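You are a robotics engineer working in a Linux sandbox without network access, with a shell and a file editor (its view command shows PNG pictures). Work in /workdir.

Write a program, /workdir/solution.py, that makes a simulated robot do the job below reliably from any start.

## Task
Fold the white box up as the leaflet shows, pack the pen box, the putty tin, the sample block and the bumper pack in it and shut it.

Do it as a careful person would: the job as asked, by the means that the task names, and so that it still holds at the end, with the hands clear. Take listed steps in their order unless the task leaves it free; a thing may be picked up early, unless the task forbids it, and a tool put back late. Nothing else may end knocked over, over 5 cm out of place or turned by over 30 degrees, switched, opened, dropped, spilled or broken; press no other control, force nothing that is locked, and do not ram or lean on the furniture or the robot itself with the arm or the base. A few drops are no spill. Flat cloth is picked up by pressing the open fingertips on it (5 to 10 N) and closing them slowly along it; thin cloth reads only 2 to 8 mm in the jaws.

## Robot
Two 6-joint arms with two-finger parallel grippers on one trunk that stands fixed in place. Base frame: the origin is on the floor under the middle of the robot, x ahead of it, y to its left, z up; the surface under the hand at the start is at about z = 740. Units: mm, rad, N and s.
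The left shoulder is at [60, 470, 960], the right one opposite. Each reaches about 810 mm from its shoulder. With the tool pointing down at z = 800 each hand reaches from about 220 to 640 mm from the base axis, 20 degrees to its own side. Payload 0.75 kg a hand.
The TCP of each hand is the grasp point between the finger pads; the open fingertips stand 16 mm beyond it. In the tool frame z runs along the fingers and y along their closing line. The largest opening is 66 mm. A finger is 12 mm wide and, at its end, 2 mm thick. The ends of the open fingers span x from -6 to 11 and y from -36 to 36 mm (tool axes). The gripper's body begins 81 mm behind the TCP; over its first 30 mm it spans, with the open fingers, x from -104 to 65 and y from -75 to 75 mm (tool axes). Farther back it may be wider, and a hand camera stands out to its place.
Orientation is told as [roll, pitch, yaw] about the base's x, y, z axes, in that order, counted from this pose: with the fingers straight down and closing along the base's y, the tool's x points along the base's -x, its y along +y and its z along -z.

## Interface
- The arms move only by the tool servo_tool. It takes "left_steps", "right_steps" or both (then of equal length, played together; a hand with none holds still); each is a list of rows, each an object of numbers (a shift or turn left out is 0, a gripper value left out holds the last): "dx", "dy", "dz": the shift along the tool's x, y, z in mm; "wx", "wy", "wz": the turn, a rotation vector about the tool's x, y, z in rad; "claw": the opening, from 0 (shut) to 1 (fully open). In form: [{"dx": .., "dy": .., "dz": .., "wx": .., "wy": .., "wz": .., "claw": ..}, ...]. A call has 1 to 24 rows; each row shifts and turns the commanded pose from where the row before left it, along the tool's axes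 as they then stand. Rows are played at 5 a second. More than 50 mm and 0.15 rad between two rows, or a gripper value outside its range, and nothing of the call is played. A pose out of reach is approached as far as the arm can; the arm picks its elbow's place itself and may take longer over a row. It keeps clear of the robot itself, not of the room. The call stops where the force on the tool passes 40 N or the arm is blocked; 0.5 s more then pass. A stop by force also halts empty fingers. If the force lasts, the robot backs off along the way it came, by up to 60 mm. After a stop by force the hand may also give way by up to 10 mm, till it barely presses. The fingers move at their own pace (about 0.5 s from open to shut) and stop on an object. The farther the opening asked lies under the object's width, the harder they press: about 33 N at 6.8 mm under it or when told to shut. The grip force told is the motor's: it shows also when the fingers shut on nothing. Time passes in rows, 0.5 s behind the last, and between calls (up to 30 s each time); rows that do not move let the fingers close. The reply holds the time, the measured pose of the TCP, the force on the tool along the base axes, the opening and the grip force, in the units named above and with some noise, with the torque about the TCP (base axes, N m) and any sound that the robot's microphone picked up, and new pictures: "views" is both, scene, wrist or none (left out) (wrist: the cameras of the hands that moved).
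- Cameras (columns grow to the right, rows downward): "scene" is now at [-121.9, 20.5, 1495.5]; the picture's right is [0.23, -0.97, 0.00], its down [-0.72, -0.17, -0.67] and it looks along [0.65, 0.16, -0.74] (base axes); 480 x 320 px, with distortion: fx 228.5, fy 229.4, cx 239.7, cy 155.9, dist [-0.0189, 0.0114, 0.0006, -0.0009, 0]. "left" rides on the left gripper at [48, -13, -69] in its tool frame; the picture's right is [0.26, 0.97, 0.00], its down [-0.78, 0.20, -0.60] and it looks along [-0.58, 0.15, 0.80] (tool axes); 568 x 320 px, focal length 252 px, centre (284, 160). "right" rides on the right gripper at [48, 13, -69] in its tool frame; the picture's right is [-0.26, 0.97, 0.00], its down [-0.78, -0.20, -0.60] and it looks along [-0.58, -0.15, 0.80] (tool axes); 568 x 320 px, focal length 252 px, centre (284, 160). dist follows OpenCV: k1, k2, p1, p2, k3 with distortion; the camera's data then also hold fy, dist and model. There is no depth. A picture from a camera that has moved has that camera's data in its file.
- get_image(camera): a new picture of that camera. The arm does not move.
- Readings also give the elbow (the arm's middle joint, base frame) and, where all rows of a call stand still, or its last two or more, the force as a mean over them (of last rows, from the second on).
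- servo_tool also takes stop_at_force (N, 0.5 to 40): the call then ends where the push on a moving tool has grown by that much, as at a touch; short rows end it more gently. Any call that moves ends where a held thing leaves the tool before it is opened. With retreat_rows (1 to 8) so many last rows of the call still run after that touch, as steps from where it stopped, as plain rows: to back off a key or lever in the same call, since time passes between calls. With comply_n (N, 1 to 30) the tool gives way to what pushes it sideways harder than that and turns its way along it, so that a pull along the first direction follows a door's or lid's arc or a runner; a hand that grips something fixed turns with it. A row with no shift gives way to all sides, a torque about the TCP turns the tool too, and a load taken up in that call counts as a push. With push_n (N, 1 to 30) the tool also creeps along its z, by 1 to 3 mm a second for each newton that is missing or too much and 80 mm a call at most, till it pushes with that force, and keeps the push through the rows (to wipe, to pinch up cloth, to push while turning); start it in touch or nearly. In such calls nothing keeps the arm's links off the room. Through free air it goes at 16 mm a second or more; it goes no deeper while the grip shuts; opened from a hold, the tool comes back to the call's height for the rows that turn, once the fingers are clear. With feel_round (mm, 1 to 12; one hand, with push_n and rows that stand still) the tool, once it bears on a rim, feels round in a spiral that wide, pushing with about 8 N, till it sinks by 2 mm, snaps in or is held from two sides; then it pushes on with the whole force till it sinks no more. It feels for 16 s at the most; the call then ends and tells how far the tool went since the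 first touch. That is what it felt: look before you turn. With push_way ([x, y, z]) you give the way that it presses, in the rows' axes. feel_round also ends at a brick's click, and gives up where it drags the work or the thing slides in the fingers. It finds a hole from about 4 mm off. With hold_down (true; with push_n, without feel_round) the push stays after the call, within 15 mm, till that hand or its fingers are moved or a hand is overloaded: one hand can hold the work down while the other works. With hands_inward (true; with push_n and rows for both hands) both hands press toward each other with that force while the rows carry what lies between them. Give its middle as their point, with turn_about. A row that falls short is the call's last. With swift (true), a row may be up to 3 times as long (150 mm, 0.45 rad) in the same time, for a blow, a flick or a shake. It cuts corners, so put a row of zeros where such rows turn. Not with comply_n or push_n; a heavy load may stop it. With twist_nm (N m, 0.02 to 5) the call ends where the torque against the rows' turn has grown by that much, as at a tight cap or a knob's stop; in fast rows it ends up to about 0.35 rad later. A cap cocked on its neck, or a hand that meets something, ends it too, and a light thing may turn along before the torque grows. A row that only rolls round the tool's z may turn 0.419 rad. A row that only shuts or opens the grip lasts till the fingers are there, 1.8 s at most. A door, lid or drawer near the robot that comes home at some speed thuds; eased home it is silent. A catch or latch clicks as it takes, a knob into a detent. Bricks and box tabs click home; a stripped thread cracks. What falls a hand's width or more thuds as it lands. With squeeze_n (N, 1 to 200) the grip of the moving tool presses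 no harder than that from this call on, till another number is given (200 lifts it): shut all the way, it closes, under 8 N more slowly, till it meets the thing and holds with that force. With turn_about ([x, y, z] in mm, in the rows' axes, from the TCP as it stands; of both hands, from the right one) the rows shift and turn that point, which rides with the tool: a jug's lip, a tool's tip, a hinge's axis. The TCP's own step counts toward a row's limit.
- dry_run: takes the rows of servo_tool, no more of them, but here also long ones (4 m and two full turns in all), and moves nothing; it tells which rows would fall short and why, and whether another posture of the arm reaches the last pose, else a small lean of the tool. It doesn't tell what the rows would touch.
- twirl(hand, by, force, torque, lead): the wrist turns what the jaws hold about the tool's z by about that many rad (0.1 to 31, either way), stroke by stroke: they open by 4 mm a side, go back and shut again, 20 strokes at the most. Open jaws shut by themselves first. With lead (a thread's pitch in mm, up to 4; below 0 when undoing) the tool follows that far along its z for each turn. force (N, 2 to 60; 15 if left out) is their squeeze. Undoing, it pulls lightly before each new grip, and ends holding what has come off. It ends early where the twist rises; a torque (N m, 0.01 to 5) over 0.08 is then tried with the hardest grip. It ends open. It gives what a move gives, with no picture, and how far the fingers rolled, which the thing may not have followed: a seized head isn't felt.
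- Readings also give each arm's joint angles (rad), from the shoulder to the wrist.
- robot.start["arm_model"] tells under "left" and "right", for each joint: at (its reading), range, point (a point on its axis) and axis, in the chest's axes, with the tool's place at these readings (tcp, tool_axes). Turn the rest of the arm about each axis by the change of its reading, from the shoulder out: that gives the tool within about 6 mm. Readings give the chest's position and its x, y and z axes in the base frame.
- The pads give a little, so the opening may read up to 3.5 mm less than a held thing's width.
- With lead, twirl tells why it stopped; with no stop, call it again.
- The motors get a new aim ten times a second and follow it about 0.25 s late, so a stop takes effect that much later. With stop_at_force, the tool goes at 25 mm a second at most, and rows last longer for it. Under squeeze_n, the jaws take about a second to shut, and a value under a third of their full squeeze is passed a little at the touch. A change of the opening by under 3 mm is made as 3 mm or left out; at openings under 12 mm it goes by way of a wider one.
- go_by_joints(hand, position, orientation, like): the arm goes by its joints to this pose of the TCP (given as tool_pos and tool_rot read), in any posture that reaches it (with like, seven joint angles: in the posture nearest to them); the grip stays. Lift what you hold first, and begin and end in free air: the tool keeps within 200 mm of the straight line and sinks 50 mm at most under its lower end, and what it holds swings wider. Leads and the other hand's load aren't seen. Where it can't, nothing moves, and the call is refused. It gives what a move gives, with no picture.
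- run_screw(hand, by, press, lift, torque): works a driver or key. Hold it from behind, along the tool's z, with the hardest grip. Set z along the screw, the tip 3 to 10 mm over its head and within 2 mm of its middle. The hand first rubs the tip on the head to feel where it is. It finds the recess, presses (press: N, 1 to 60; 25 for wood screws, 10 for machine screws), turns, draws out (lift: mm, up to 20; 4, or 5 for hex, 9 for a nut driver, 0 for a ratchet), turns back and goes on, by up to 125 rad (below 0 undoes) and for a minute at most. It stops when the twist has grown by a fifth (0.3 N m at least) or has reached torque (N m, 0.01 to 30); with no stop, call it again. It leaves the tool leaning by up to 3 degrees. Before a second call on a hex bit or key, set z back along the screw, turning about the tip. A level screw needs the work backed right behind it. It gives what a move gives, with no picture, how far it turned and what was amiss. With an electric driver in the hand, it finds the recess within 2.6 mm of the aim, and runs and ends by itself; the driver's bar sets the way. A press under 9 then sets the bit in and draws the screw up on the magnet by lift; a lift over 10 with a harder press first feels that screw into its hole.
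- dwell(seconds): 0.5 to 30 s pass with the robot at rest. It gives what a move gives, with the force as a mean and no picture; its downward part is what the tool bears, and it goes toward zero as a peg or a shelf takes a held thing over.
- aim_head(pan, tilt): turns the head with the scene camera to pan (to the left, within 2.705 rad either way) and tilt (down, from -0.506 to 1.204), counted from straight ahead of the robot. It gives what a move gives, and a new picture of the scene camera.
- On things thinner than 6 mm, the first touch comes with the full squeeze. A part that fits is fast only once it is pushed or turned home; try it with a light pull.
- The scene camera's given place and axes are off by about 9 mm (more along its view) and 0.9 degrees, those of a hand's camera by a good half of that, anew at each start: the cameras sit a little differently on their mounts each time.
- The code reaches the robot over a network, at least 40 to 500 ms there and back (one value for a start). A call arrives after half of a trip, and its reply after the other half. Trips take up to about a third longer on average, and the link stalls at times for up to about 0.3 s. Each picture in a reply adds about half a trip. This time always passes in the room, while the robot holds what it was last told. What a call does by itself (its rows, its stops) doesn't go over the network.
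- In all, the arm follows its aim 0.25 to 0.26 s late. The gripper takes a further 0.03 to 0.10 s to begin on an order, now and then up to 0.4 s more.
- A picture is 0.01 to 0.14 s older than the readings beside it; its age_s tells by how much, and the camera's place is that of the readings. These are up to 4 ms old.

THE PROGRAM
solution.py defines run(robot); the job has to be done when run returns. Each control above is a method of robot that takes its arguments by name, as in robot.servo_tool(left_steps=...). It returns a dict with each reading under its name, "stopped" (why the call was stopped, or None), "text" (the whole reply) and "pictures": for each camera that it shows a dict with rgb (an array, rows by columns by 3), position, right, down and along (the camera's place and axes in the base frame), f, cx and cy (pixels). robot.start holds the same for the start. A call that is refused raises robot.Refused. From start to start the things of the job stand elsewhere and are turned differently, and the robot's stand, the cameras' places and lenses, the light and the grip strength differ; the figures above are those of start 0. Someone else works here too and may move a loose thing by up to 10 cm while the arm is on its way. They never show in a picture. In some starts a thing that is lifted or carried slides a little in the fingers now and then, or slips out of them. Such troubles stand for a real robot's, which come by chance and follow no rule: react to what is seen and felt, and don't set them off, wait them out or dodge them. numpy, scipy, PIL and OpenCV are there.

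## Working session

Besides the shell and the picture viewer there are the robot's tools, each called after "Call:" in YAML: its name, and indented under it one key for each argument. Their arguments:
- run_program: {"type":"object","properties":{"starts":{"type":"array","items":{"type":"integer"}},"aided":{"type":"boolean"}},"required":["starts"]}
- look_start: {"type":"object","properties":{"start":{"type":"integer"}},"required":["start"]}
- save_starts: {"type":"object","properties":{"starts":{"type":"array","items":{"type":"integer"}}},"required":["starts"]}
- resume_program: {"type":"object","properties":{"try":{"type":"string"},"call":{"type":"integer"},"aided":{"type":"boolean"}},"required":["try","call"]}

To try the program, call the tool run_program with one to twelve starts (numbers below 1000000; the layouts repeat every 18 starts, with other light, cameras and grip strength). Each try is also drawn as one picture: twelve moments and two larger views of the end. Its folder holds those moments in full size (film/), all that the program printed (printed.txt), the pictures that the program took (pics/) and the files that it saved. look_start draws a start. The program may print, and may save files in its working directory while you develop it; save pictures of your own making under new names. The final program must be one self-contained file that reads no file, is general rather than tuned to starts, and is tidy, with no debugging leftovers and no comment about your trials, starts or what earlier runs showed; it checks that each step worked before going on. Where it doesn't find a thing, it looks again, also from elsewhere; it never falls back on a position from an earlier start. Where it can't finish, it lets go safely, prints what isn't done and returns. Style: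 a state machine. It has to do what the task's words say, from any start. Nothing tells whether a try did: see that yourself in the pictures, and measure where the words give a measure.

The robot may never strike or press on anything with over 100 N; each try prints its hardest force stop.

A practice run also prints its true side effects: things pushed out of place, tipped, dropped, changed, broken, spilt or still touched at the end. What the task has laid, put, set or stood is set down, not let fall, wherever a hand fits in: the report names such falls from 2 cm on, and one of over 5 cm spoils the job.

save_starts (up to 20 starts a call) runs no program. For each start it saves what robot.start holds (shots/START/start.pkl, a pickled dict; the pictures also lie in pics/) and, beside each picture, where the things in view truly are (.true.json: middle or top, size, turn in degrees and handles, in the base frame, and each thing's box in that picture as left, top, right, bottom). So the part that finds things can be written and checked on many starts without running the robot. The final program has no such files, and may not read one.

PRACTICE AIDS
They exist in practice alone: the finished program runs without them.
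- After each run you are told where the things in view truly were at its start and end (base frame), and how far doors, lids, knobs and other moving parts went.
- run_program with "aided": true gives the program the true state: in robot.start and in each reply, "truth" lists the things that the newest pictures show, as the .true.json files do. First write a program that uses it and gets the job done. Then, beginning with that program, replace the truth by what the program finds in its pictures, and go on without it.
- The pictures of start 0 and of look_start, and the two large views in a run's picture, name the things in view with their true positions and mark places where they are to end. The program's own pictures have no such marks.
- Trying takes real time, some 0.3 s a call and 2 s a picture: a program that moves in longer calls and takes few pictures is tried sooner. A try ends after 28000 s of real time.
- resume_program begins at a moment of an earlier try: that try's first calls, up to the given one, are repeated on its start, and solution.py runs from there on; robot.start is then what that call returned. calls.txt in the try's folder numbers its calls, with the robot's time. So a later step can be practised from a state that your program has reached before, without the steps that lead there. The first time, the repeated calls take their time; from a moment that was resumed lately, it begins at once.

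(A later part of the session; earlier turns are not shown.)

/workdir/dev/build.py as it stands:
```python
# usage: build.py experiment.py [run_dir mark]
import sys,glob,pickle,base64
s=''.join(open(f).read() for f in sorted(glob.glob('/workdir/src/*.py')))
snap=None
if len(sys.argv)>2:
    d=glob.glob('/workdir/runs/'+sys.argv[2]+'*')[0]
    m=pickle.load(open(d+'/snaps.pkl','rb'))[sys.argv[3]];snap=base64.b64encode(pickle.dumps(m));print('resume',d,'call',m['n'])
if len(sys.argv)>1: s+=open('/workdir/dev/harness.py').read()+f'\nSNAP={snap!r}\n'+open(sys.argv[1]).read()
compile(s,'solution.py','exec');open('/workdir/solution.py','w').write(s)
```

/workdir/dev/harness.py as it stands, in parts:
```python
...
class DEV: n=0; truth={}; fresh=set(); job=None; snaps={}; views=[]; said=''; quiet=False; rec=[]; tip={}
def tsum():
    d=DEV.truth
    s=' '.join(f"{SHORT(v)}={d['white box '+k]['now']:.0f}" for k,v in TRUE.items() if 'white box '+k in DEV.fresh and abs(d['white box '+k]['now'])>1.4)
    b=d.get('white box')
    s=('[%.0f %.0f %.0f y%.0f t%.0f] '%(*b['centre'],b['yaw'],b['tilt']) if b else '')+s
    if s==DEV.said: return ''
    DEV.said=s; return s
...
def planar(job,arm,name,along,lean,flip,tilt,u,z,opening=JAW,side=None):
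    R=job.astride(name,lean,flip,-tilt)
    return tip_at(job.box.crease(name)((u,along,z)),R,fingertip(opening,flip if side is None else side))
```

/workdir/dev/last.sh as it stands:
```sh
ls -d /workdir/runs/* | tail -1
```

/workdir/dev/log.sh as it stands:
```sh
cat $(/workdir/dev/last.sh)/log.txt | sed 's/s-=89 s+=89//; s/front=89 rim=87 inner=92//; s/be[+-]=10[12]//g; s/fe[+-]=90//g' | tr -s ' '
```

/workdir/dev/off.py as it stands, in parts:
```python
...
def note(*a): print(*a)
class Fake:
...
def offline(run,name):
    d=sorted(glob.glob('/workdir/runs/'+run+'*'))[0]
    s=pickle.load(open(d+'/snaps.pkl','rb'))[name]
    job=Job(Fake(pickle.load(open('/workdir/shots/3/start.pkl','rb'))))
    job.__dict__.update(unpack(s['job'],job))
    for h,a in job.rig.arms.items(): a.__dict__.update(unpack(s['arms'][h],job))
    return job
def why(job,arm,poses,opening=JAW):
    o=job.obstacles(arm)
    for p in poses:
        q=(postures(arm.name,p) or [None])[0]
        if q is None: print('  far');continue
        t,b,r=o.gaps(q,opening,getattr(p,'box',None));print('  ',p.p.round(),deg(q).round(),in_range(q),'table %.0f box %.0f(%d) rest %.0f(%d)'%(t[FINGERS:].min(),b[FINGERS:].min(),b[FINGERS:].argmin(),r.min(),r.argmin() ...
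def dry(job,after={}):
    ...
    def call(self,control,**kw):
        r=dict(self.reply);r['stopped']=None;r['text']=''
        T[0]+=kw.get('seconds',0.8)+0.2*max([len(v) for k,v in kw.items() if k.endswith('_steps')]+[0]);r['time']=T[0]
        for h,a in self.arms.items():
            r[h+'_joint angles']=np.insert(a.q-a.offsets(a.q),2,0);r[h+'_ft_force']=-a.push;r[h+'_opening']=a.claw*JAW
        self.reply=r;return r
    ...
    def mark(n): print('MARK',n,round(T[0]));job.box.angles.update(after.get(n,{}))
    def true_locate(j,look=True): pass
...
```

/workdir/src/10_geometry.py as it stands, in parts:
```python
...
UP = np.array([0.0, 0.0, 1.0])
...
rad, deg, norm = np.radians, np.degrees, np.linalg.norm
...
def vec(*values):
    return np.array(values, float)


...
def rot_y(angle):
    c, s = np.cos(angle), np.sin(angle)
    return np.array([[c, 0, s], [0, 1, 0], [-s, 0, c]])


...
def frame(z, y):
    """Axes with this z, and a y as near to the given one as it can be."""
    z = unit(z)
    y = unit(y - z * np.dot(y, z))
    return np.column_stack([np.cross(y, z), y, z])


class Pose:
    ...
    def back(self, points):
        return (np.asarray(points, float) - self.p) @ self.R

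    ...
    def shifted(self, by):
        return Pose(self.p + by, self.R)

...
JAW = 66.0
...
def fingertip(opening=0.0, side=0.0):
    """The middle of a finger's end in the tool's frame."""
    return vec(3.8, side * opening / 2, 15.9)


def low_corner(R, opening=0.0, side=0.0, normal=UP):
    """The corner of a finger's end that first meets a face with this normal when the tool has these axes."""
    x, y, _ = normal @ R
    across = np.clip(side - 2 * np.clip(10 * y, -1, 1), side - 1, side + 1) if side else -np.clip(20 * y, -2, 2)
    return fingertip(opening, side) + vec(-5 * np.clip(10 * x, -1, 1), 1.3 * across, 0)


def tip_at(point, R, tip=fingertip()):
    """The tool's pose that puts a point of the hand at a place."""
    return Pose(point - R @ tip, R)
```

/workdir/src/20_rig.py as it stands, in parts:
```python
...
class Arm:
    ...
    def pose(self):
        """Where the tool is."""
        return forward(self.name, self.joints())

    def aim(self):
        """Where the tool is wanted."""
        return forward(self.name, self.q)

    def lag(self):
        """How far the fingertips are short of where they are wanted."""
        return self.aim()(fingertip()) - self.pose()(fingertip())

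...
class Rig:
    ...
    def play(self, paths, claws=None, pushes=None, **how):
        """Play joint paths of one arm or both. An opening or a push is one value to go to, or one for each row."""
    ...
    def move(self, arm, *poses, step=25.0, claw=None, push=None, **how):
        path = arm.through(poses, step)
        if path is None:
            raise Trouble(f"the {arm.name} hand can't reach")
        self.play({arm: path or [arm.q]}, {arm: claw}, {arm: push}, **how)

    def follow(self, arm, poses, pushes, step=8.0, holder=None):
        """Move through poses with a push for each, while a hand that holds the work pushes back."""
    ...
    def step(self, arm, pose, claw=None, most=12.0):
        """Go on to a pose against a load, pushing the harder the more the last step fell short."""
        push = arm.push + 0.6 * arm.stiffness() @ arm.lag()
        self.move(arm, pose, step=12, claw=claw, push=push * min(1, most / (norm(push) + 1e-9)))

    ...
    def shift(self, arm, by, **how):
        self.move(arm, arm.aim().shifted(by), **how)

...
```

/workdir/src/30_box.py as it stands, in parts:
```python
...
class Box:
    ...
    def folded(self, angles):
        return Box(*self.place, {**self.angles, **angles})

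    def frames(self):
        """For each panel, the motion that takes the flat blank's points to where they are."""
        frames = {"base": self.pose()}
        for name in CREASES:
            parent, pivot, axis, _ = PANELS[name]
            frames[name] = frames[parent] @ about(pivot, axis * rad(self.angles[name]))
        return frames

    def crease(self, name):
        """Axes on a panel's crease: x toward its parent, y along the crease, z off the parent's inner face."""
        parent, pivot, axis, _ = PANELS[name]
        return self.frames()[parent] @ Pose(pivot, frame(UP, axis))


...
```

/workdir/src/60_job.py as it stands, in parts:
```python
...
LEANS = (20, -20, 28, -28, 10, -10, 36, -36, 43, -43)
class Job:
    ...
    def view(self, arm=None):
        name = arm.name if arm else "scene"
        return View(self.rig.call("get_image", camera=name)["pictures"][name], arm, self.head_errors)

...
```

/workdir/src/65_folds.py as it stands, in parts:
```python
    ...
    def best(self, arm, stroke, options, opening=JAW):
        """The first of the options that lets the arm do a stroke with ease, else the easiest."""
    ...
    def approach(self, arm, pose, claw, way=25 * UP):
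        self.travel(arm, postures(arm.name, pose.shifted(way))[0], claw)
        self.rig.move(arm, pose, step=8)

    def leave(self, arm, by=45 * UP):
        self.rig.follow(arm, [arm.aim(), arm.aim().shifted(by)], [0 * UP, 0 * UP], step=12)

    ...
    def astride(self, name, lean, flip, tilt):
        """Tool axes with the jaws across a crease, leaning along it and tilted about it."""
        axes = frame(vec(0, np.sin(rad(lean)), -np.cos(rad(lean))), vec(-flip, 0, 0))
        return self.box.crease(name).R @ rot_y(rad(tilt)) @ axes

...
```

```bash
cd /workdir && dev/log.sh
```

```text
best left 1.0 (25, 1)
313 L9 [-98. 257.1 27.5] e[ 0.1 -0.5 -1. ] F[-3 0 17] o58.1 g0 [422 -45 741 y2 t0] w-=83 flap=44
314 L2 [-93.2 258.2 28.6] e[-1. 0.5 -1.9] F[-3 0 19] o54.0 g0 [422 -45 741 y2 t0] w-=91 flap=44
315 L2 [-86.8 257.9 29.1] e[-0.8 0.4 -1.9] F[-3 0 20] o48.7 g0 [422 -45 741 y2 t0] w-=100 flap=44
316 L2 [-81.1 257.3 28.7] e[-1.2 -0.2 -1.6] F[-4 2 21] o43.4 g0 [422 -45 741 y2 t0] w-=109 flap=44
317 L1 [-76.3 257.9 26.6] e[-2.3 0.4 -1.8] F[-4 2 21] o36.7 g0 [422 -45 741 y2 t0] w-=118 flap=44
318 L1 [-72.2 257.5 24. ] e[-3.3 -0.1 -1.3] F[-6 2 19] o31.4 g0 [422 -45 741 y2 t0] w-=126 flap=44
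319 L1 [-69.8 257.8 19.6] e[-5.1 0.3 -1.4] F[ 1 -1 14] o26.4 g0 [422 -45 741 y2 t0] w-=134 flap=44
320 L3 [-68.2 257.8 15.1] e[-6.5 0.2 -0.9] F[ 0 0 13] o21.2 g0 [422 -45 741 y2 t0] w-=146 flap=44

[422 -45 741 y2 t0] lid=3 w-=86 flap=44
==== MARK w1 call 325 t 709.4
best left 1.0 (35, -1)
330 L9 [ 96. 259.3 27.9] e[-1.8 1.2 -1.4] F[ 4 -2 12] o58.3 g0 [422 -45 741 y2 t0] w+=87 flap=44
331 L2 [ 90.7 259.3 29.8] e[-1.2 1.3 -1.3] F[ 7 -3 8] o53.3 g0 [422 -45 741 y2 t0] w+=96 flap=44
332 L2 [ 84.1 259.1 30.2] e[-1.4 1.2 -1.5] F[ 7 -4 8] o48.5 g0 [422 -45 741 y2 t0] w+=105 flap=44
333 L2 [ 79. 260.1 29.1] e[-0.5 2.1 -1.9] F[ 3 0 19] o43.4 g0 [422 -45 741 y2 t0] w+=113 flap=44
334 L1 [ 73.9 260.2 26.8] e[ 0.1 2.2 -2. ] F[ 5 -2 17] o37.0 g0 [422 -45 741 y2 t0] w+=122 flap=44
335 L1 [ 69.6 260.4 23.7] e[ 1. 2.4 -2. ] F[ 5 -2 17] o31.4 g0 [422 -45 741 y2 t0] w-=86 w+=130 flap=44
336 L1 [ 65.8 260.6 20.1] e[ 1.5 2.6 -1.5] F[ 1 -2 17] o25.6 g0 [422 -45 741 y2 t0] w-=86 w+=142 flap=44
337 L3 [ 61.4 261.1 14.7] e[-0. 3.2 -1.8] F[ 0 -2 11] o20.2 g0 [422 -45 741 y2 t0] w-=86 w+=156 flap=44

[422 -45 741 y2 t0] lid=3 w+=92 flap=44
==== MARK w2 call 342 t 743.6
best left 1.0 (0, 1)
347 L9 [ 0.3 340.7 24.8] e[ 0.6 0.8 -1.8] F[ 0 2 18] o58.0 g0 [422 -45 741 y2 t0] w-=86 w+=92 flap=84
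348 L2 [ 1.2 333.7 27.3] e[ 1.4 0.8 -1.5] F[-1 2 18] o53.0 g0 [422 -45 741 y2 t0] w-=86 w+=92 flap=94
349 L2 [ 1. 327.8 27.3] e[ 1.1 2.2 -1.9] F[-2 3 19] o46.6 g0 [422 -45 741 y2 t0] w-=86 w+=92 flap=104
350 L2 [ 0.9 321.6 25. ] e[ 0.8 2.9 -2.7] F[-2 3 19] o39.1 g0 [422 -45 741 y2 t0] w-=86 w+=92 flap=115
351 L1 [ 0.7 316.3 22.4] e[ 0.7 4.1 -2.1] F[-1 5 18] o32.5 g0 [422 -45 741 y2 t0] w-=86 w+=92 flap=125
352 L1 [ -0. 314.2 17.4] e[ 0.1 7.1 -2.2] F[ 2 1 12] o26.0 g0 [422 -45 741 y2 t0] w-=86 w+=92 flap=135
353 L3 [ 0.2 311. 12.2] e[ 0.3 7.6 -1.3] F[ 3 1 12] o19.1 g0 [422 -45 741 y2 t0] w-=86 w+=92 flap=151
354 L6 [ 0.1 306.8 4.9] e[ 0.1 5.4 -1.1] F[ 2 -1 12] o17.8 g4 [422 -45 741 y2 t0] w-=86 w+=92 flap=168

[422 -45 741 y2 t0] lid=3 w-=86 w+=92 flap=100
==== MARK flap call 359 t 779.3
```

```bash
cd /workdir && cp dev/e.py dev/wings.py && cat > dev/e.py <<'E'
def raise_back(job,arm):
    rig=job.rig;C=job.box.crease('back');a0=job.box.angles
    def stroke(lean,flip):
        out=[]
        for s in np.linspace(0,1,9)**1.3:
            b,l=a0['back']+s*(65-a0['back']),a0['lid']+s*(30-a0['lid']);B=job.box.folded({'back':b,'lid':l});E=C.back(B.frames()['lid']((0,330,-1.5)))
            t=np.interp(b+l,(30,95),(35,10));K=E+18*vec(np.sin(rad(t+5)),0,-np.cos(rad(t+5)))
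            if K[2]<2: K=E+(K-E)*(E[2]-2)/(E[2]-K[2])
            out.append(planar(job,arm,'back',0,lean,flip,t,K[0],K[2]));out[-1].box=B
        for z,t,b,l in((180,25,72,24),(130,35,78,20),(80,45,84,20),(42,50,91,20)):
            B=job.box.folded({'back':b,'lid':l})
            out.append(planar(job,arm,'back',0,lean,flip,t,-1,z,0));out[-1].box=B
        return [out[0].shifted(-22*C.R[:,0])]+out
    opt=job.best(arm,stroke,itertools.product((0,)+LEANS,(1,-1)));P=stroke(*opt);DEV.tip[arm.name]=fingertip(JAW,opt[1])
    job.approach(arm,P[0],1.0)
    for p in P[1:10]: rig.step(arm,p,most=2.5)
    rig.call('dwell',seconds=5)
    rig.follow(arm,[P[8],P[7],P[6],P[6].shifted(-25*C.R[:,0]),P[6].shifted(-25*C.R[:,0]+70*UP)],[0*UP]*5,step=16)
def backstop(job,arm):
    rig=job.rig;B=job.box.pose()
    def stroke(lean,flip):
        Rm=B.R@frame(vec(0,np.sin(rad(lean)),-np.cos(rad(lean))),vec(flip,0,0))
        return [tip_at(B((0,y,22)),Rm) for y in (-125,-102)]
    P=stroke(*job.best(arm,stroke,itertools.product((45,38,30),(1,-1))))
    job.approach(arm,P[0],1.0);rig.move(arm,P[1],step=8)
def shut(job,arm):
    rig=job.rig;C=job.box.crease('back')
    K=[(45,15,150,40),(58,20,150,40),(70,25,150,40),(76,25,110,45),(84,25,75,45),(90,30,60,45),(90,42,60,45),(90,54,60,45),(90,64,60,42),(90,72,60,40),(90,78,60,38),(90,84,60,36),(90,90,60,34)]
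    def stroke(lean,flip):
        out=[]
        for b,l,d,t in K:
            B=job.box.folded({'back':b,'lid':l});E=C.back(B.frames()['lid']((0,145.8+d,-3)))
            out.append(planar(job,arm,'back',0,lean,flip,t,E[0],E[2],0));out[-1].box=B
        return out
    P=stroke(*job.best(arm,stroke,itertools.product((0,)+LEANS,(1,-1)),0));DEV.tip[arm.name]=fingertip()
def experiment(job):
    rig,L,R=job.rig,job.left,job.right
    raise_back(job,L);true_locate(job);mark('raised')
E
cat > /tmp/a.py <<'E'
exec(open('/workdir/dev/off.py').read())
dry(offline('084','flap'),{'raised':{'back':50,'lid':20}})
E
python3 /tmp/a.py 2>&1 | grep -v '^    \|File\|^$'
```

```text
best left 1.0 (10, 1)
MARK raised 31
```

```bash
cd /workdir && python3 - <<'E'
s=open('dev/e.py').read()
a=s.index("        for z,t,b,l in");b=s.index("        return [out[0].shifted(-22")
s=s[:a]+s[b:]
s=s[:s.index('def shut')]+'''def shut(job,arm):
    rig=job.rig;a0=job.box.angles
    K=[(a0['back']-8,a0['lid'],160,55),(50,25,160,55),(65,28,150,55),(76,25,110,55),(84,25,70,55),(91,28,45,55),(91,42,45,50),(91,54,45,45),(91,64,45,42),(91,72,45,40),(91,78,45,38),(91,84,45,36),(91,90,45,34)]
    def stroke(swing,flip):
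        out=[]
        for b,l,d,t in K:
            B=job.box.folded({'back':b,'lid':l});F=B.frames()['lid'];Rm=B.pose().R@frame(vec(0,-np.sin(rad(t)),-np.cos(rad(t))),vec(flip,0,0))
            out.append(tip_at(F((swing,145.8+d,-1.5)),Rm,low_corner(Rm,normal=-F.R[:,2])));out[-1].box=B
        return out
    P=stroke(*job.best(arm,stroke,itertools.product((0,),(1,-1))));DEV.tip[arm.name]=fingertip()
    job.approach(arm,P[0],1.0,-30*P[0].R[:,2])
    for i,p in enumerate(P[1:]):
        rig.step(arm,p,most=6)
        if i==5: rig.call('dwell',seconds=6);mark('upright')
    job.view(arm);job.view(job.right);job.view();mark('down')
def experiment(job):
    rig,L,R=job.rig,job.left,job.right;DEV.quiet=True
    raise_back(job,L);true_locate(job);note(tsum());mark('raised')
    job.leave(R,80*UP);backstop(job,R);true_locate(job);mark('stop');DEV.quiet=False
    shut(job,L)
'''
open('dev/e.py','w').write(s)
E
sed -i "s/'back':50/'back':28/" /tmp/a.py; python3 /tmp/a.py 2>&1 | grep -v '^    \|File\|^$'; python3 dev/build.py dev/e.py 084 flap
```

```text
best left 1.0 (10, 1)
MARK raised 31
best right 1.0 (45, 1)
MARK stop 46
best left 1.0 (0, 1)
MARK upright 69
MARK down 75
resume /workdir/runs/084_start3 call 359
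```

Call:
resume_program:
  try: "084_start3"
  call: 359
  aided: true

```text
start 3: the program ran to its end; ended at 867 s after 42 calls; force stops 0; side effects: kit box front is still touched; kit box back is still touched; kit box lid is still touched; picture: runs/085_start3/film.png
truly, at the start (base frame, mm): white box middle [463.0, -21.0, 741.0], turned 3.0 degrees; pen box middle [423.0, 545.0, 750.0], turned 126.0 degrees; white box inside top [463.0, -20.0, 743.0], turned 3.0 degrees; putty tin middle [298.0, 387.0, 750.0], turned 30.0 degrees; sample block middle [692.0, -318.0, 749.0], turned 151.0 degrees; bumper pack middle [443.0, -331.0, 750.0], turned -142.0 degrees; white box left front ear middle [354.0, -150.0, 741.0], turned to -0.0 degrees (shut 90.0, open 0.0); white box left side middle [347.0, -28.0, 741.0], turned to 0.0 degrees (shut 90.0, open 0.0); white box front wall middle [470.0, -142.0, 741.0], turned to -0.0 degrees (shut 90.0, open 0.0); white box wall top middle [471.0, -170.0, 741.0], turned to -0.0 degrees (shut 90.0, open 0.0); white box inner wall middle [473.0, -198.0, 741.0], turned to 0.0 degrees (shut 90.0, open 0.0); white box left lid wing middle [343.0, 213.0, 741.0], turned to 0.0 degrees (shut 90.0, open 0.0); white box left back ear middle [340.0, 93.0, 741.0], turned to 0.0 degrees (shut 90.0, open 0.0); white box lid middle [449.0, 216.0, 741.0], turned to 0.0 degrees (shut 90.0, open 0.0); white box back wall middle [456.0, 100.0, 741.0], turned to -0.0 degrees (shut 90.0, open 0.0); white box right front ear middle [586.0, -137.0, 741.0], turned to -0.0 degrees (shut 90.0, open 0.0)
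truly, at the end (base frame, mm): white box middle [439.0, -72.0, 742.0], turned -1.0 degrees; pen box middle [423.0, 545.0, 750.0], turned 126.0 degrees; white box inside top [439.0, -71.0, 743.0], turned -1.0 degrees; putty tin middle [298.0, 387.0, 750.0], turned 30.0 degrees; sample block middle [692.0, -318.0, 749.0], turned 151.0 degrees; bumper pack middle [443.0, -331.0, 750.0], turned -142.0 degrees; white box front wall middle [438.0, -169.0, 766.0], turned to 90.5 degrees (shut 90.0, open 0.0); white box inner wall middle [438.0, -162.0, 767.0], turned to 91.8 degrees (shut 90.0, open 0.0); white box wall top middle [438.0, -165.0, 791.0], turned to 87.3 degrees (shut 90.0, open 0.0); white box back wall middle [440.0, 24.0, 766.0], turned to 91.4 degrees (shut 90.0, open 0.0); white box lid middle [439.0, -3.0, 878.0], turned to 15.3 degrees (shut 90.0, open 0.0); white box left lid wing middle [351.0, -22.0, 876.0], turned to 86.0 degrees (shut 90.0, open 0.0); white box right side middle [531.0, -73.0, 766.0], turned to 89.0 degrees (shut 90.0, open 0.0); white box left side middle [347.0, -71.0, 766.0], turned to 89.1 degrees (shut 90.0, open 0.0); white box lid flap middle [439.0, -48.0, 957.0], turned to 99.5 degrees (shut 90.0, open 0.0); leaflet middle [850.0, 122.0, 873.0], turned -82.0 degrees
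truly, parts that move: white box left front ear turns from 90 (shut) to 0 (open) degrees: -0 at the start, -0 to -0 on the way, -0 at the end; white box left side turns from 90 (shut) to 0 (open) degrees: 0 at the start, 0 to 89.1 on the way, 89.1 at the end; white box front wall turns from 90 (shut) to 0 (open) degrees: -0 at the start, -0 to 90.5 on the way, 90.5 at the end; white box wall top turns from 90 (shut) to 0 (open) degrees: -0 at the start, -0 to 87.3 on the way, 87.3 at the end; white box inner wall turns from 90 (shut) to 0 (open) degrees: 0 at the start, 0 to 91.8 on the way, 91.8 at the end; white box left lid wing turns from 90 (shut) to 0 (open) degrees: 0 at the start, 0 to 145.9 on the way, 86 at the end; white box left back ear turns from 90 (shut) to 0 (open) degrees: 0 at the start, 0 to 115.5 on the way, 115.5 at the end; white box lid turns from 90 (shut) to 0 (open) degrees: 0 at the start, 0 to 35.8 on the way, 15.3 at the end
```

```bash
cd /workdir && dev/log.sh | sed 's/w-=86//; s/w+=92//; s/flap=100//'
```

```text
best left 1.0 (10, 1)
[422 -45 741 y2 t0] back=24 lid=10 
==== MARK raised call 374 t 813.5
best right 1.0 (45, 1)
==== MARK stop call 381 t 829.9
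best left 1.0 (0, 1)
382 L21 [ -1.6 316.7 94. ] e[-1.6 0.4 -0.3] F[0 0 0] o66.0 g0 [422 -45 741 y2 t0] lid=10   
383 L4 [ -0.6 291.9 76.6] e[-0.6 0.2 -0.5] F[-4 1 2] o66.0 g0 [422 -45 741 y2 t0] back=24 lid=10   
384 L14 [ 0. 175. 186.8] e[ 0. 1. -1.] F[ 0 0 -2] o66.0 g0 [422 -42 754 y2 t7] back=45 lid=20   
385 L6 [ -0.5 113.8 190. ] e[-0.5 -0. -0.4] F[-3 3 0] o66.0 g0 [421 -41 782 y2 t25] back=45 lid=20   
386 L4 [ 1.7 93.7 152.3] e[1.7 1.9 0.3] F[-2 5 2] o66.0 g0 [422 -43 796 y2 t35] s-=89 back=46 lid=16  
387 L4 [ 4.1 84.6 112.6] e[4.1 1.5 1. ] F[-3 5 2] o66.0 g0 [424 -42 777 y2 t21] s-=89 back=84 lid=16  
388 L3 [ 5.2 83.2 85.3] e[ 5.2 5.2 -0. ] F[-2 9 4] o66.0 g0 [425 -49 763 y2 t13] s+=89 front=90 rim=87 inner=92 back=91 lid=16  
389 L2 [13.7 77. 85.2] e[13.7 12.6 -0. ] F[-2 13 5] o65.9 g0 [433 -56 763 y1 t13] s+=89 be-=109 be+=109 front=90 rim=87 inner=92 back=91 lid=16  
390 dwell [433 -57 763 y1 t13] s+=89 be-=112 be+=112 front=90 rim=87 inner=92 back=91 lid=16  
==== MARK upright call 391 t 856.9
392 L2 [18.8 73.7 78. ] e[18.8 17.6 -1.9] F[-2 18 5] o65.8 g0 [434 -63 758 y0 t10] s+=89 be-=113 be+=113 front=90 rim=87 inner=92 back=91 lid=16  
393 L2 [23.8 73.7 70.7] e[23.8 22. -2.3] F[-3 18 6] o65.8 g0 [435 -66 754 y0 t7] s+=89 be-=114 be+=114 front=90 rim=87 inner=92 back=91 lid=16  
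394 L1 [24.6 74.3 62. ] e[24.6 25.1 -5.1] F[-3 21 5] o65.8 g0 [436 -68 750 y0 t5] s+=89 be-=114 be+=114 front=90 rim=87 inner=92 back=91 lid=15  
395 L1 [25.9 74.5 56.4] e[25.9 26.7 -6. ] F[-3 22 4] o65.8 g0 [437 -70 747 y0 t3] s+=89 be-=115 be+=115 front=90 rim=87 inner=92 back=91 lid=15  
396 L1 [27.1 74.6 52.5] e[27.1 27.7 -5.2] F[-3 23 4] o65.8 g0 [438 -71 745 y-1 t2] s+=89 be-=115 be+=115 front=90 rim=87 inner=92 back=91 lid=15  
397 L1 [27.9 75.6 46. ] e[27.9 29.1 -6.8] F[-3 23 4] o65.8 g0 [439 -72 741 y-1 t0] s+=89 be-=115 be+=115 front=90 rim=87 inner=92 back=91 lid=15  
398 get_image [439 -72 742 y-1 t0] s+=89 be-=116 be+=116 front=90 rim=87 inner=92 back=91 lid=15  
399 get_image [439 -72 742 y-1 t0] front=90 rim=87 inner=92 back=91 lid=15   
400 get_image [439 -72 742 y-1 t0] front=90 rim=87 inner=92 back=91 lid=15  
==== MARK down call 401 t 866.7
```

```bash
cd /workdir && python3 - <<'E'
s=open('dev/e.py').read()
s=s[:s.index("    job.approach(arm,P[0],1.0,-30*")]+'''    job.approach(arm,P[0],1.0,-30*P[0].R[:,2]);R=job.right
    for i,p in enumerate(P[1:]):
        rig.step(arm,p,most=4)
        if norm(arm.lag())>14: break
        if i==6:
            rig.call('dwell',seconds=6);mark('upright')
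            rig.play({R:[R.q]*2},{R:0.2});rig.shift(R,-110*R.aim().R[:,2])
    job.view(arm);job.view(job.right);job.view();mark('down')
def grip(job,arm,name,along,leans,depth=18):
    rig=job.rig;C=job.box.crease(name);a=job.box.angles[name]
    def stroke(lean,flip):
        Rm=job.astride(name,lean,flip,a-90)
        return [tip_at(C(rot_y(rad(a))@(-49.5+d,along,0)),Rm) for d in (depth,-25)]
    P=stroke(*job.best(arm,stroke,itertools.product(leans,(1,-1)),30))
    job.approach(arm,P[0],0.45,P[1].p-P[0].p);rig.play({arm:[arm.q]*4},{arm:0.0})
    return P
def experiment(job):
    rig,L,R=job.rig,job.left,job.right;DEV.quiet=True
    job.leave(R,80*UP);true_locate(job);grip(job,R,'side-',-45,(45,));mark('stop');DEV.quiet=False
    shut(job,L)
'''
open('dev/e.py','w').write(s)
E
sed -i "s/'084','flap'/'085','raised'/" /tmp/a.py; python3 /tmp/a.py 2>&1 | grep -v '^    \|File\|^$'; python3 dev/build.py dev/e.py 085 raised
```

```text
best right 1.0 (45, 1)
MARK stop 9
best left 1.0 (0, 1)
MARK upright 34
MARK down 43
resume /workdir/runs/085_start3 call 374
```

Call:
resume_program:
  try: "085_start3"
  call: 374
  aided: true

```text
start 3: the program ran to its end; ended at 864 s after 28 calls; force stops 0; side effects: kit box lid is still touched; picture: runs/086_start3/film.png
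truly, at the start (base frame, mm): white box middle [463.0, -21.0, 741.0], turned 3.0 degrees; pen box middle [423.0, 545.0, 750.0], turned 126.0 degrees; white box inside top [463.0, -20.0, 743.0], turned 3.0 degrees; putty tin middle [298.0, 387.0, 750.0], turned 30.0 degrees; sample block middle [692.0, -318.0, 749.0], turned 151.0 degrees; bumper pack middle [443.0, -331.0, 750.0], turned -142.0 degrees; white box left front ear middle [354.0, -150.0, 741.0], turned to -0.0 degrees (shut 90.0, open 0.0); white box left side middle [347.0, -28.0, 741.0], turned to 0.0 degrees (shut 90.0, open 0.0); white box front wall middle [470.0, -142.0, 741.0], turned to -0.0 degrees (shut 90.0, open 0.0); white box wall top middle [471.0, -170.0, 741.0], turned to -0.0 degrees (shut 90.0, open 0.0); white box inner wall middle [473.0, -198.0, 741.0], turned to 0.0 degrees (shut 90.0, open 0.0); white box left lid wing middle [343.0, 213.0, 741.0], turned to 0.0 degrees (shut 90.0, open 0.0); white box left back ear middle [340.0, 93.0, 741.0], turned to 0.0 degrees (shut 90.0, open 0.0); white box lid middle [449.0, 216.0, 741.0], turned to 0.0 degrees (shut 90.0, open 0.0); white box back wall middle [456.0, 100.0, 741.0], turned to -0.0 degrees (shut 90.0, open 0.0); white box right front ear middle [586.0, -137.0, 741.0], turned to -0.0 degrees (shut 90.0, open 0.0)
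truly, at the end (base frame, mm): white box middle [423.0, -57.0, 741.0], turned 1.0 degrees; pen box middle [423.0, 545.0, 750.0], turned 126.0 degrees; putty tin middle [298.0, 387.0, 750.0], turned 30.0 degrees; sample block middle [692.0, -318.0, 749.0], turned 151.0 degrees; bumper pack middle [443.0, -331.0, 750.0], turned -142.0 degrees; white box back wall middle [421.0, 40.0, 766.0], turned to 89.1 degrees (shut 90.0, open 0.0); white box lid middle [423.0, -52.0, 791.0], turned to 90.6 degrees (shut 90.0, open 0.0); white box left lid wing middle [335.0, -57.0, 772.0], turned to 87.7 degrees (shut 90.0, open 0.0); white box left side middle [331.0, -59.0, 766.0], turned to 89.0 degrees (shut 90.0, open 0.0); white box right side middle [515.0, -56.0, 766.0], turned to 89.0 degrees (shut 90.0, open 0.0); white box wall top middle [424.0, -151.0, 791.0], turned to 87.3 degrees (shut 90.0, open 0.0); white box lid flap middle [424.0, -140.0, 772.0], turned to 99.3 degrees (shut 90.0, open 0.0); white box front wall middle [424.0, -154.0, 766.0], turned to 89.4 degrees (shut 90.0, open 0.0); leaflet middle [850.0, 122.0, 873.0], turned -82.0 degrees
truly, parts that move: white box left front ear turns from 90 (shut) to 0 (open) degrees: -0 at the start, -0 to -0 on the way, -0 at the end; white box left side turns from 90 (shut) to 0 (open) degrees: 0 at the start, 0 to 89 on the way, 89 at the end; white box front wall turns from 90 (shut) to 0 (open) degrees: -0 at the start, -0 to 89.4 on the way, 89.4 at the end; white box wall top turns from 90 (shut) to 0 (open) degrees: -0 at the start, -0 to 87.3 on the way, 87.3 at the end; white box inner wall turns from 90 (shut) to 0 (open) degrees: 0 at the start, 0 to 91.8 on the way, 91.8 at the end; white box left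 lid wing turns from 90 (shut) to 0 (open) degrees: 0 at the start, 0 to 87.7 on the way, 87.7 at the end; white box left back ear turns from 90 (shut) to 0 (open) degrees: 0 at the start, 0 to 101.8 on the way, 100.4 at the end; white box lid turns from 90 (shut) to 0 (open) degrees: 0 at the start, 0 to 90.6 on the way, 90.6 at the end
```

```bash
cd /workdir && dev/log.sh | sed 's/w-=86//; s/w+=92//; s/flap=100//'
```

```text
best right 1.0 (45, 1)
==== MARK stop call 380 t 824.3
best left 1.0 (0, 1)
381 L21 [ -1.7 316.1 93.2] e[-1.7 -0.2 -1.1] F[ 0 -1 1] o66.0 g0 [422 -44 742 y2 t0] lid=10   
382 L4 [ -1.6 291.2 76. ] e[-1.6 -0.5 -1.2] F[-3 0 1] o66.0 g0 
383 L14 [ 0.8 175.1 187.6] e[ 0.8 1.2 -0.2] F[ 0 1 -3] o66.0 g0 [422 -44 742 y2 t0] s-=89 back=51 lid=24   
384 L6 [ 0.6 114.9 190.4] e[ 0.6 1. -0.1] F[-3 3 -1] o66.0 g0 [423 -44 742 y2 t0] s-=89 back=63 lid=31   
385 L4 [ 1.4 92.7 152.4] e[1.4 1. 0.4] F[-2 4 0] o66.0 g0 [423 -44 742 y1 t0] s-=89 back=72 lid=31   
386 L4 [ 1.2 83.8 112.9] e[1.2 0.6 1.3] F[-2 3 2] o66.0 g0 [423 -44 742 y1 t0] s-=89 back=80 lid=31   
387 L3 [ 0.7 77. 88.2] e[ 0.7 -1. 3. ] F[-2 4 4] o66.0 g0 [423 -44 741 y1 t0] s-=89 back=89 lid=33  
388 L2 [ 3.4 69. 82.8] e[ 3.4 4.6 -2.4] F[-4 6 1] o66.0 g0 [425 -47 742 y0 t0] s-=89 back=91 lid=39  
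389 L2 [ 4.7 60.3 79.7] e[ 4.7 4.2 -0.2] F[-3 7 3] o65.9 g0 [426 -48 741 y0 t0] s-=89 back=91 lid=49  
390 dwell [426 -48 741 y0 t0] s-=89 back=91 lid=50  
==== MARK upright call 391 t 852.3
392 R2 [-87.9 -44.7 30.9] e[ 4.1 0.3 -0.6] F[ 0 -1 2] o13.0 g0 [422 -54 741 y1 t0] s-=89 back=91 lid=48  
393 R5 [ -93.3 -122.4 108.7] e[ 0.2 0.4 -0.6] F[ 3 2 -2] o13.0 g0 [422 -55 741 y1 t0] s-=89 front=89 rim=87 back=91 lid=47   
394 L2 [-1.1 49.1 77.4] e[-1.1 -2.7 4.4] F[-4 5 4] o66.0 g0 [423 -57 741 y1 t0] rim=87 back=91 lid=52 w-=87  
395 L1 [-0.6 46. 70.8] e[-0.6 -3.3 3.7] F[-3 3 5] o66.0 g0 [423 -57 741 y1 t0] rim=87 back=91 lid=63 w-=87  
396 L1 [-0.9 45.2 63.6] e[-0.9 -2.6 1.2] F[-2 3 4] o66.0 g0 [423 -57 741 y1 t0] rim=87 back=91 lid=73 w-=87  flap=99
397 L1 [-0.7 45.6 58.7] e[-0.7 -1.3 1.1] F[-3 1 4] o66.0 g0 [423 -57 741 y1 t0] rim=87 back=90 lid=81 w-=88  flap=99
398 L1 [-0.9 45.1 54. ] e[-0.9 -1.4 1.2] F[-3 2 4] o66.0 g0 [423 -57 741 y1 t0] be-=100 be+=100 rim=87 back=89 lid=91 w-=88  flap=99
400 get_image [423 -57 741 y1 t0] back=89 lid=91 w-=88  flap=99
401 get_image [423 -57 741 y1 t0] front=89 rim=87 back=89 lid=91 w-=88 flap=99
==== MARK down call 402 t 864.0
```

```bash
cd /workdir && cp dev/e.py dev/shut.py && cat > dev/e.py <<'E'
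def experiment(job):
    rig,L,R=job.rig,job.left,job.right
    true_locate(job);p=L.aim();rig.move(L,push=0*UP)
    for z in (3,6,10):
        rig.move(L,p.shifted(z*UP));rig.call('dwell',seconds=1)
    rig.move(L,p,push=-4*UP)
    B=job.box.pose()
    def stroke(lean,flip):
        Rm=B.R@frame(vec(0,np.sin(rad(lean)),-np.cos(rad(lean))),vec(flip,0,0))
        return [tip_at(B((0,-74,51.5)),Rm,low_corner(Rm))]
    P=stroke(*job.best(R,stroke,itertools.product((30,40,20),(1,-1))))
    job.approach(R,P[0],1.0)
    for f in (5,12,20): rig.move(R,push=-f*UP)
    job.leave(L,60*UP);rig.call('dwell',seconds=8);rig.move(R,push=0*UP)
    for z in (3,8,15,30,60): rig.move(R,P[0].shifted(z*UP));rig.call('dwell',seconds=1)
    rig.call('dwell',seconds=10);job.view(R);job.view()
E
python3 dev/build.py dev/e.py 086 down
```

```text
resume /workdir/runs/086_start3 call 402
```

Call:
resume_program:
  try: "086_start3"
  call: 402
  aided: true

```text
start 3: the program ran to its end; ended at 927 s after 31 calls; force stops 0; side effects: kit box lid is still touched; picture: runs/087_start3/film.png
truly, at the start (base frame, mm): white box middle [463.0, -21.0, 741.0], turned 3.0 degrees; pen box middle [423.0, 545.0, 750.0], turned 126.0 degrees; white box inside top [463.0, -20.0, 743.0], turned 3.0 degrees; putty tin middle [298.0, 387.0, 750.0], turned 30.0 degrees; sample block middle [692.0, -318.0, 749.0], turned 151.0 degrees; bumper pack middle [443.0, -331.0, 750.0], turned -142.0 degrees; white box left front ear middle [354.0, -150.0, 741.0], turned to -0.0 degrees (shut 90.0, open 0.0); white box left side middle [347.0, -28.0, 741.0], turned to 0.0 degrees (shut 90.0, open 0.0); white box front wall middle [470.0, -142.0, 741.0], turned to -0.0 degrees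 (shut 90.0, open 0.0); white box wall top middle [471.0, -170.0, 741.0], turned to -0.0 degrees (shut 90.0, open 0.0); white box inner wall middle [473.0, -198.0, 741.0], turned to 0.0 degrees (shut 90.0, open 0.0); white box left lid wing middle [343.0, 213.0, 741.0], turned to 0.0 degrees (shut 90.0, open 0.0); white box left back ear middle [340.0, 93.0, 741.0], turned to 0.0 degrees (shut 90.0, open 0.0); white box lid middle [449.0, 216.0, 741.0], turned to 0.0 degrees (shut 90.0, open 0.0); white box back wall middle [456.0, 100.0, 741.0], turned to -0.0 degrees (shut 90.0, open 0.0); white box right front ear middle [586.0, -137.0, 741.0], turned to -0.0 degrees (shut 90.0, open 0.0)
truly, at the end (base frame, mm): white box middle [421.0, -55.0, 741.0], turned 1.0 degrees; pen box middle [423.0, 545.0, 750.0], turned 126.0 degrees; putty tin middle [298.0, 387.0, 750.0], turned 30.0 degrees; sample block middle [692.0, -318.0, 749.0], turned 151.0 degrees; bumper pack middle [443.0, -331.0, 750.0], turned -142.0 degrees; white box lid flap middle [423.0, -129.0, 839.0], turned to 99.2 degrees (shut 90.0, open 0.0); white box lid middle [421.0, -40.0, 824.0], turned to 72.9 degrees (shut 90.0, open 0.0); white box wall top middle [423.0, -149.0, 791.0], turned to 87.3 degrees (shut 90.0, open 0.0); white box inner wall middle [423.0, -145.0, 767.0], turned to 91.8 degrees (shut 90.0, open 0.0); white box front wall middle [423.0, -152.0, 766.0], turned to 89.4 degrees (shut 90.0, open 0.0); white box back wall middle [419.0, 44.0, 766.0], turned to 85.3 degrees (shut 90.0, open 0.0); white box right lid wing middle [507.0, -48.0, 808.0], turned to 91.7 degrees (shut 90.0, open 0.0); white box left lid wing middle [333.0, -52.0, 808.0], turned to 87.7 degrees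 (shut 90.0, open 0.0); white box right back ear middle [483.0, 39.0, 766.0], turned to 91.7 degrees (shut 90.0, open 0.0); white box right side middle [513.0, -53.0, 766.0], turned to 89.7 degrees (shut 90.0, open 0.0); white box left side middle [329.0, -57.0, 766.0], turned to 89.7 degrees (shut 90.0, open 0.0)
truly, parts that move: white box left front ear turns from 90 (shut) to 0 (open) degrees: -0 at the start, -0 to -0 on the way, -0 at the end; white box left side turns from 90 (shut) to 0 (open) degrees: 0 at the start, 0 to 89.7 on the way, 89.7 at the end; white box front wall turns from 90 (shut) to 0 (open) degrees: -0 at the start, -0 to 89.4 on the way, 89.4 at the end; white box wall top turns from 90 (shut) to 0 (open) degrees: -0 at the start, -0 to 87.3 on the way, 87.3 at the end; white box inner wall turns from 90 (shut) to 0 (open) degrees: 0 at the start, 0 to 91.8 on the way, 91.8 at the end; white box left lid wing turns from 90 (shut) to 0 (open) degrees: 0 at the start, 0 to 87.9 on the way, 87.7 at the end; white box left back ear turns from 90 (shut) to 0 (open) degrees: 0 at the start, 0 to 101.8 on the way, 91.6 at the end; white box lid turns from 90 (shut) to 0 (open) degrees: 0 at the start, 0 to 93.9 on the way, 72.9 at the end
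```

```bash
cd /workdir && dev/log.sh | sed 's/w-=86//; s/w+=92//; s/flap=100//'
```

```text
403 get_image [423 -57 741 y1 t0] be+=100 back=89 lid=91 w-=88  flap=99
404 L1 [-2.3 58.4 54.3] e[-1. -0.8 1.5] F[-1 1 -1] o66.0 g0 [423 -57 741 y1 t0] back=89 lid=89 w-=88  flap=99
405 L1 [-1.6 57.9 58. ] e[-0.3 -1.3 2.2] F[1 1 0] o66.0 g0 [423 -57 741 y1 t0] back=89 lid=84 w-=88  flap=99
406 dwell [423 -58 741 y1 t0] back=89 lid=84 w-=88  flap=99
407 L1 [-1.2 58.3 59.6] e[ 0.1 -1. 0.8] F[ 0 0 -1] o66.0 g0 [423 -58 741 y1 t0] back=89 lid=81 w-=88  flap=99
408 dwell [423 -58 741 y1 t0] back=89 lid=80 w-=87  flap=99
409 L1 [-1.3 58.2 63.6] e[-0. -1. 0.8] F[ 1 -1 -1] o66.0 g0 [423 -59 741 y1 t0] be-=100 be+=100 back=87 lid=77 w-=87  flap=99
410 dwell [423 -59 741 y1 t0] be-=99 be+=99 back=87 lid=76 w-=87  flap=99
411 L1 [-3.2 57.8 53.6] e[-1.9 -1.5 0.8] F[ 1 -1 7] o65.9 g0 [421 -56 741 y1 t0] be-=94 be+=94 back=88 lid=92 w-=88  flap=99
best right 1.0 (30, 1)
412 R24 [-23.5 -76.5 85.3] e[-0.6 -0.1 -0.9] F[-3 -3 1] o66.0 g0 [421 -56 741 y1 t0] be-=93 be+=94 back=88 lid=93 w-=88  flap=99
413 R7 [ 0.1 -69.4 79.5] e[0.1 0.3 0.5] F[-3 -3 1] o66.0 g0 
414 R4 [ -0.7 -69.6 53.9] e[-0.7 0. -0.1] F[0 1 2] o66.0 g0 
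415 R1 [ -2.9 -71.1 48.8] e[-2.9 -1.4 -5.2] F[2 1 3] o66.0 g0 [421 -56 741 y1 t0] s-=90 s+=90 be-=94 be+=94 back=88 lid=94 w-=88  flap=99
416 R1 [ -4.7 -72.3 46.1] e[-4.7 -2.7 -7.9] F[2 1 6] o66.0 g0 [421 -56 741 y1 t0] s-=90 s+=90 be-=94 be+=94 back=88 lid=94 w-=88  
417 R1 [ -4.2 -71.9 46.3] e[-4.2 -2.2 -7.7] F[ 2 1 16] o66.0 g0 
418 L7 [ -3.6 58.4 111.9] e[-2.3 -0.8 -0.9] F[ 0 1 -3] o66.0 g0 [421 -56 741 y1 t0] s-=90 s+=90 be-=94 be+=94 back=89 lid=94 w-=88  flap=101
419 dwell [421 -56 741 y1 t0] s-=90 s+=90 be-=95 be+=95 back=89 lid=93 w-=88  flap=103
420 R3 [ -1.4 -68.1 53.9] e[-1.4 1.6 -0.1] F[ 0 -1 -3] o66.0 g0 [421 -55 741 y1 t0] s-=90 s+=90 be-=95 be+=95 back=88 lid=92 w-=88  flap=99
421 R1 [ -0.5 -67.8 57.2] e[-0.5 1.8 0.2] F[ 0 0 -3] o66.0 g0 [421 -55 741 y1 t0] s-=90 s+=90 be-=95 be+=95 back=88 lid=91 w-=88  flap=99
422 dwell [421 -55 741 y1 t0] s-=90 s+=90 be-=95 be+=95 back=88 lid=90 w-=88  flap=99
423 R1 [ 0.2 -67.5 63. ] e[0.2 2.2 1. ] F[ 2 -1 -2] o66.0 g0 [421 -55 741 y1 t0] s-=90 s+=90 be-=95 be+=95 back=88 lid=89 w-=88  flap=99
425 R1 [ -0.5 -67.7 69.3] e[-0.5 1.9 0.3] F[ 0 0 -2] o66.0 g0 [421 -55 741 y1 t0] s-=90 s+=90 be-=95 be+=95 back=88 lid=87 w-=88  flap=99
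427 R1 [ -1.4 -68. 83.6] e[-1.4 1.6 -0.4] F[-1 0 -2] o66.0 g0 [421 -55 741 y1 t0] s-=90 s+=90 be-=95 be+=95 back=87 lid=83 w-=88  flap=99
429 R2 [ -1.7 -68. 113. ] e[-1.7 1.7 -1. ] F[ 0 -1 -2] o66.0 g0 [421 -55 741 y1 t0] s-=90 s+=90 be-=93 be+=93 back=86 lid=74 w-=88  flap=99
430 dwell [421 -55 741 y1 t0] s-=90 s+=90 be-=92 be+=92 back=86 lid=74 w-=88  flap=99
431 dwell [421 -55 741 y1 t0] s-=90 s+=90 be-=92 be+=92 back=85 lid=73 w-=88  flap=99
432 get_image [421 -55 741 y1 t0] s-=90 s+=90 be+=92 back=85 lid=73 w-=88  flap=99
```

```bash
cd /workdir && python3 - <<'E'
s=open('dev/shut.py').read()
rb=s[:s.index('def backstop')].replace("(30,95),(35,10)","(30,95),(40,10)");gr=s[s.index('def grip'):s.index('def experiment')]
open('dev/e.py','w').write(rb+gr+'''
def lid_key(job,flip,lean,b,l,d,t):
    B=job.box.folded({'back':b,'lid':l});F=B.frames()['lid'];Rm=job.astride('back',lean,flip,-t)
    p=tip_at(F((0,145.8+d,-1.5)),Rm,low_corner(Rm,JAW,-flip,-F.R[:,2]));p.box=B;return p
def corner_key(job,flip,lean,l,b=90.5):
    h=np.interp(l,(30,70),(20,22));a=rad(l)
    d=-h*np.cos(a)+np.sqrt(64**2-(h*np.sin(a))**2)-3*np.tan(a/2)+1
    return lid_key(job,flip,lean,b,l,d,deg(np.arctan2(h+d*np.cos(a),d*np.sin(a))))
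def experiment(job):
    rig,L,R=job.rig,job.left,job.right;DEV.quiet=True
    raise_back(job,L);true_locate(job);note(tsum());mark('raised')
    job.leave(R,80*UP);true_locate(job);grip(job,R,'side-',-45,(45,));a0=job.box.angles
    def key(b,l,d,t):
        B=job.box.folded({'back':b,'lid':l});F=B.frames()['lid'];Rm=B.pose().R@frame(vec(0,-np.sin(rad(t)),-np.cos(rad(t))),vec(1,0,0))
        return tip_at(F((0,145.8+d,-1.5)),Rm,low_corner(Rm,normal=-F.R[:,2]))
    P=[key(*k) for k in [(a0['back']-8,a0['lid'],160,55),(50,25,160,55),(68,34,150,55),(78,36,110,55),(86,38,70,55),(90,42,55,55)]]
    job.approach(L,P[0],1.0,-30*P[0].R[:,2])
    for p in P[1:]: rig.step(L,p,most=3)
    rig.call('dwell',seconds=7);note(tsum())
    rig.follow(L,[key(75,35,55,55),key(60,25,55,55),key(45,20,55,55)],[0*UP]*3)
    rig.play({R:[R.q]*2},{R:0.2});rig.shift(R,-70*R.aim().R[:,2]);true_locate(job);note(tsum());mark('upright')
''')
E
cat > /tmp/a.py <<'E'
exec(open('/workdir/dev/off.py').read())
job=offline('084','w2');dry(job,{'raised':{'back':25,'lid':12},'upright':{'back':52,'lid':22}})
for flip in(1,-1):
  for lean in (0,20):
    print(flip,lean);why(job,job.left,[corner_key(job,flip,lean,l) for l in(45,55,72,90)])
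E
python3 /tmp/a.py 2>&1 | grep -v '^     \|File\|^$'; python3 dev/build.py dev/e.py 084 w2
```

```text
best left 0.95 (0, 1)
MARK raised 30
best right 1.0 (45, 1)
MARK upright 69
1 0
   [417.  49. 805.] [ 36.  42.  99.  96.  43. -43.] True table 44 box 58(10) rest 149(13)
   [417.  45. 804.] [ 37.  40.  97.  84.  37. -29.] True table 56 box 54(10) rest 155(12)
   [418.  37. 800.] [41. 40. 89. 52. 34.  3.] True table 78 box 55(10) rest 153(12)
   [418.  29. 795.] [46. 45. 75. 19. 46. 36.] True table 100 box 54(10) rest 147(-2)
1 20
   [416.  51. 806.] [ 43.  38. 111. 143.  33. -81.] True table 42 box 32(10) rest 112(12)
   [416.  46. 805.] [ 45.  36. 109. 138.  22. -77.] True table 54 box 32(10) rest 120(11)
   [417.  39. 802.] [ 48.  35. 101.  73.   6. -14.] True table 75 box 36(10) rest 119(11)
   [417.  30. 797.] [ 53.  39.  89. -12.  25.  68.] True table 85 box 35(10) rest 125(11)
-1 0
   [410.  49. 805.] [ 36.  41. 101.  98.  43. 136.] True table 44 box 58(10) rest 127(8)
   [410.  45. 804.] [ 38.  40.  98.  85.  37. 149.] True table 56 box 54(10) rest 128(8)
   [410.  37. 800.] [  42.   40.   91.   53.   33. -177.] False table 78 box 55(10) rest 129(8)
   [410.  29. 795.] [  47.   44.   77.   19.   45. -143.] True table 100 box 54(10) rest 130(8)
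-1 20
   [409.  48. 805.] [ 44.  37. 112. 145.  33.  98.] True table 40 box 42(8) rest 94(8)
   [409.  44. 803.] [ 46.  36. 109. 141.  22. 101.] True table 53 box 38(8) rest 94(8)
   [409.  37. 800.] [ 49.  35. 102.  79.   5. 161.] True table 73 box 46(8) rest 95(8)
   [410.  29. 794.] [  53.   39.   90.  -13.   24. -110.] True table 94 box 47(8) rest 96(8)
resume /workdir/runs/084_start3 call 342
```

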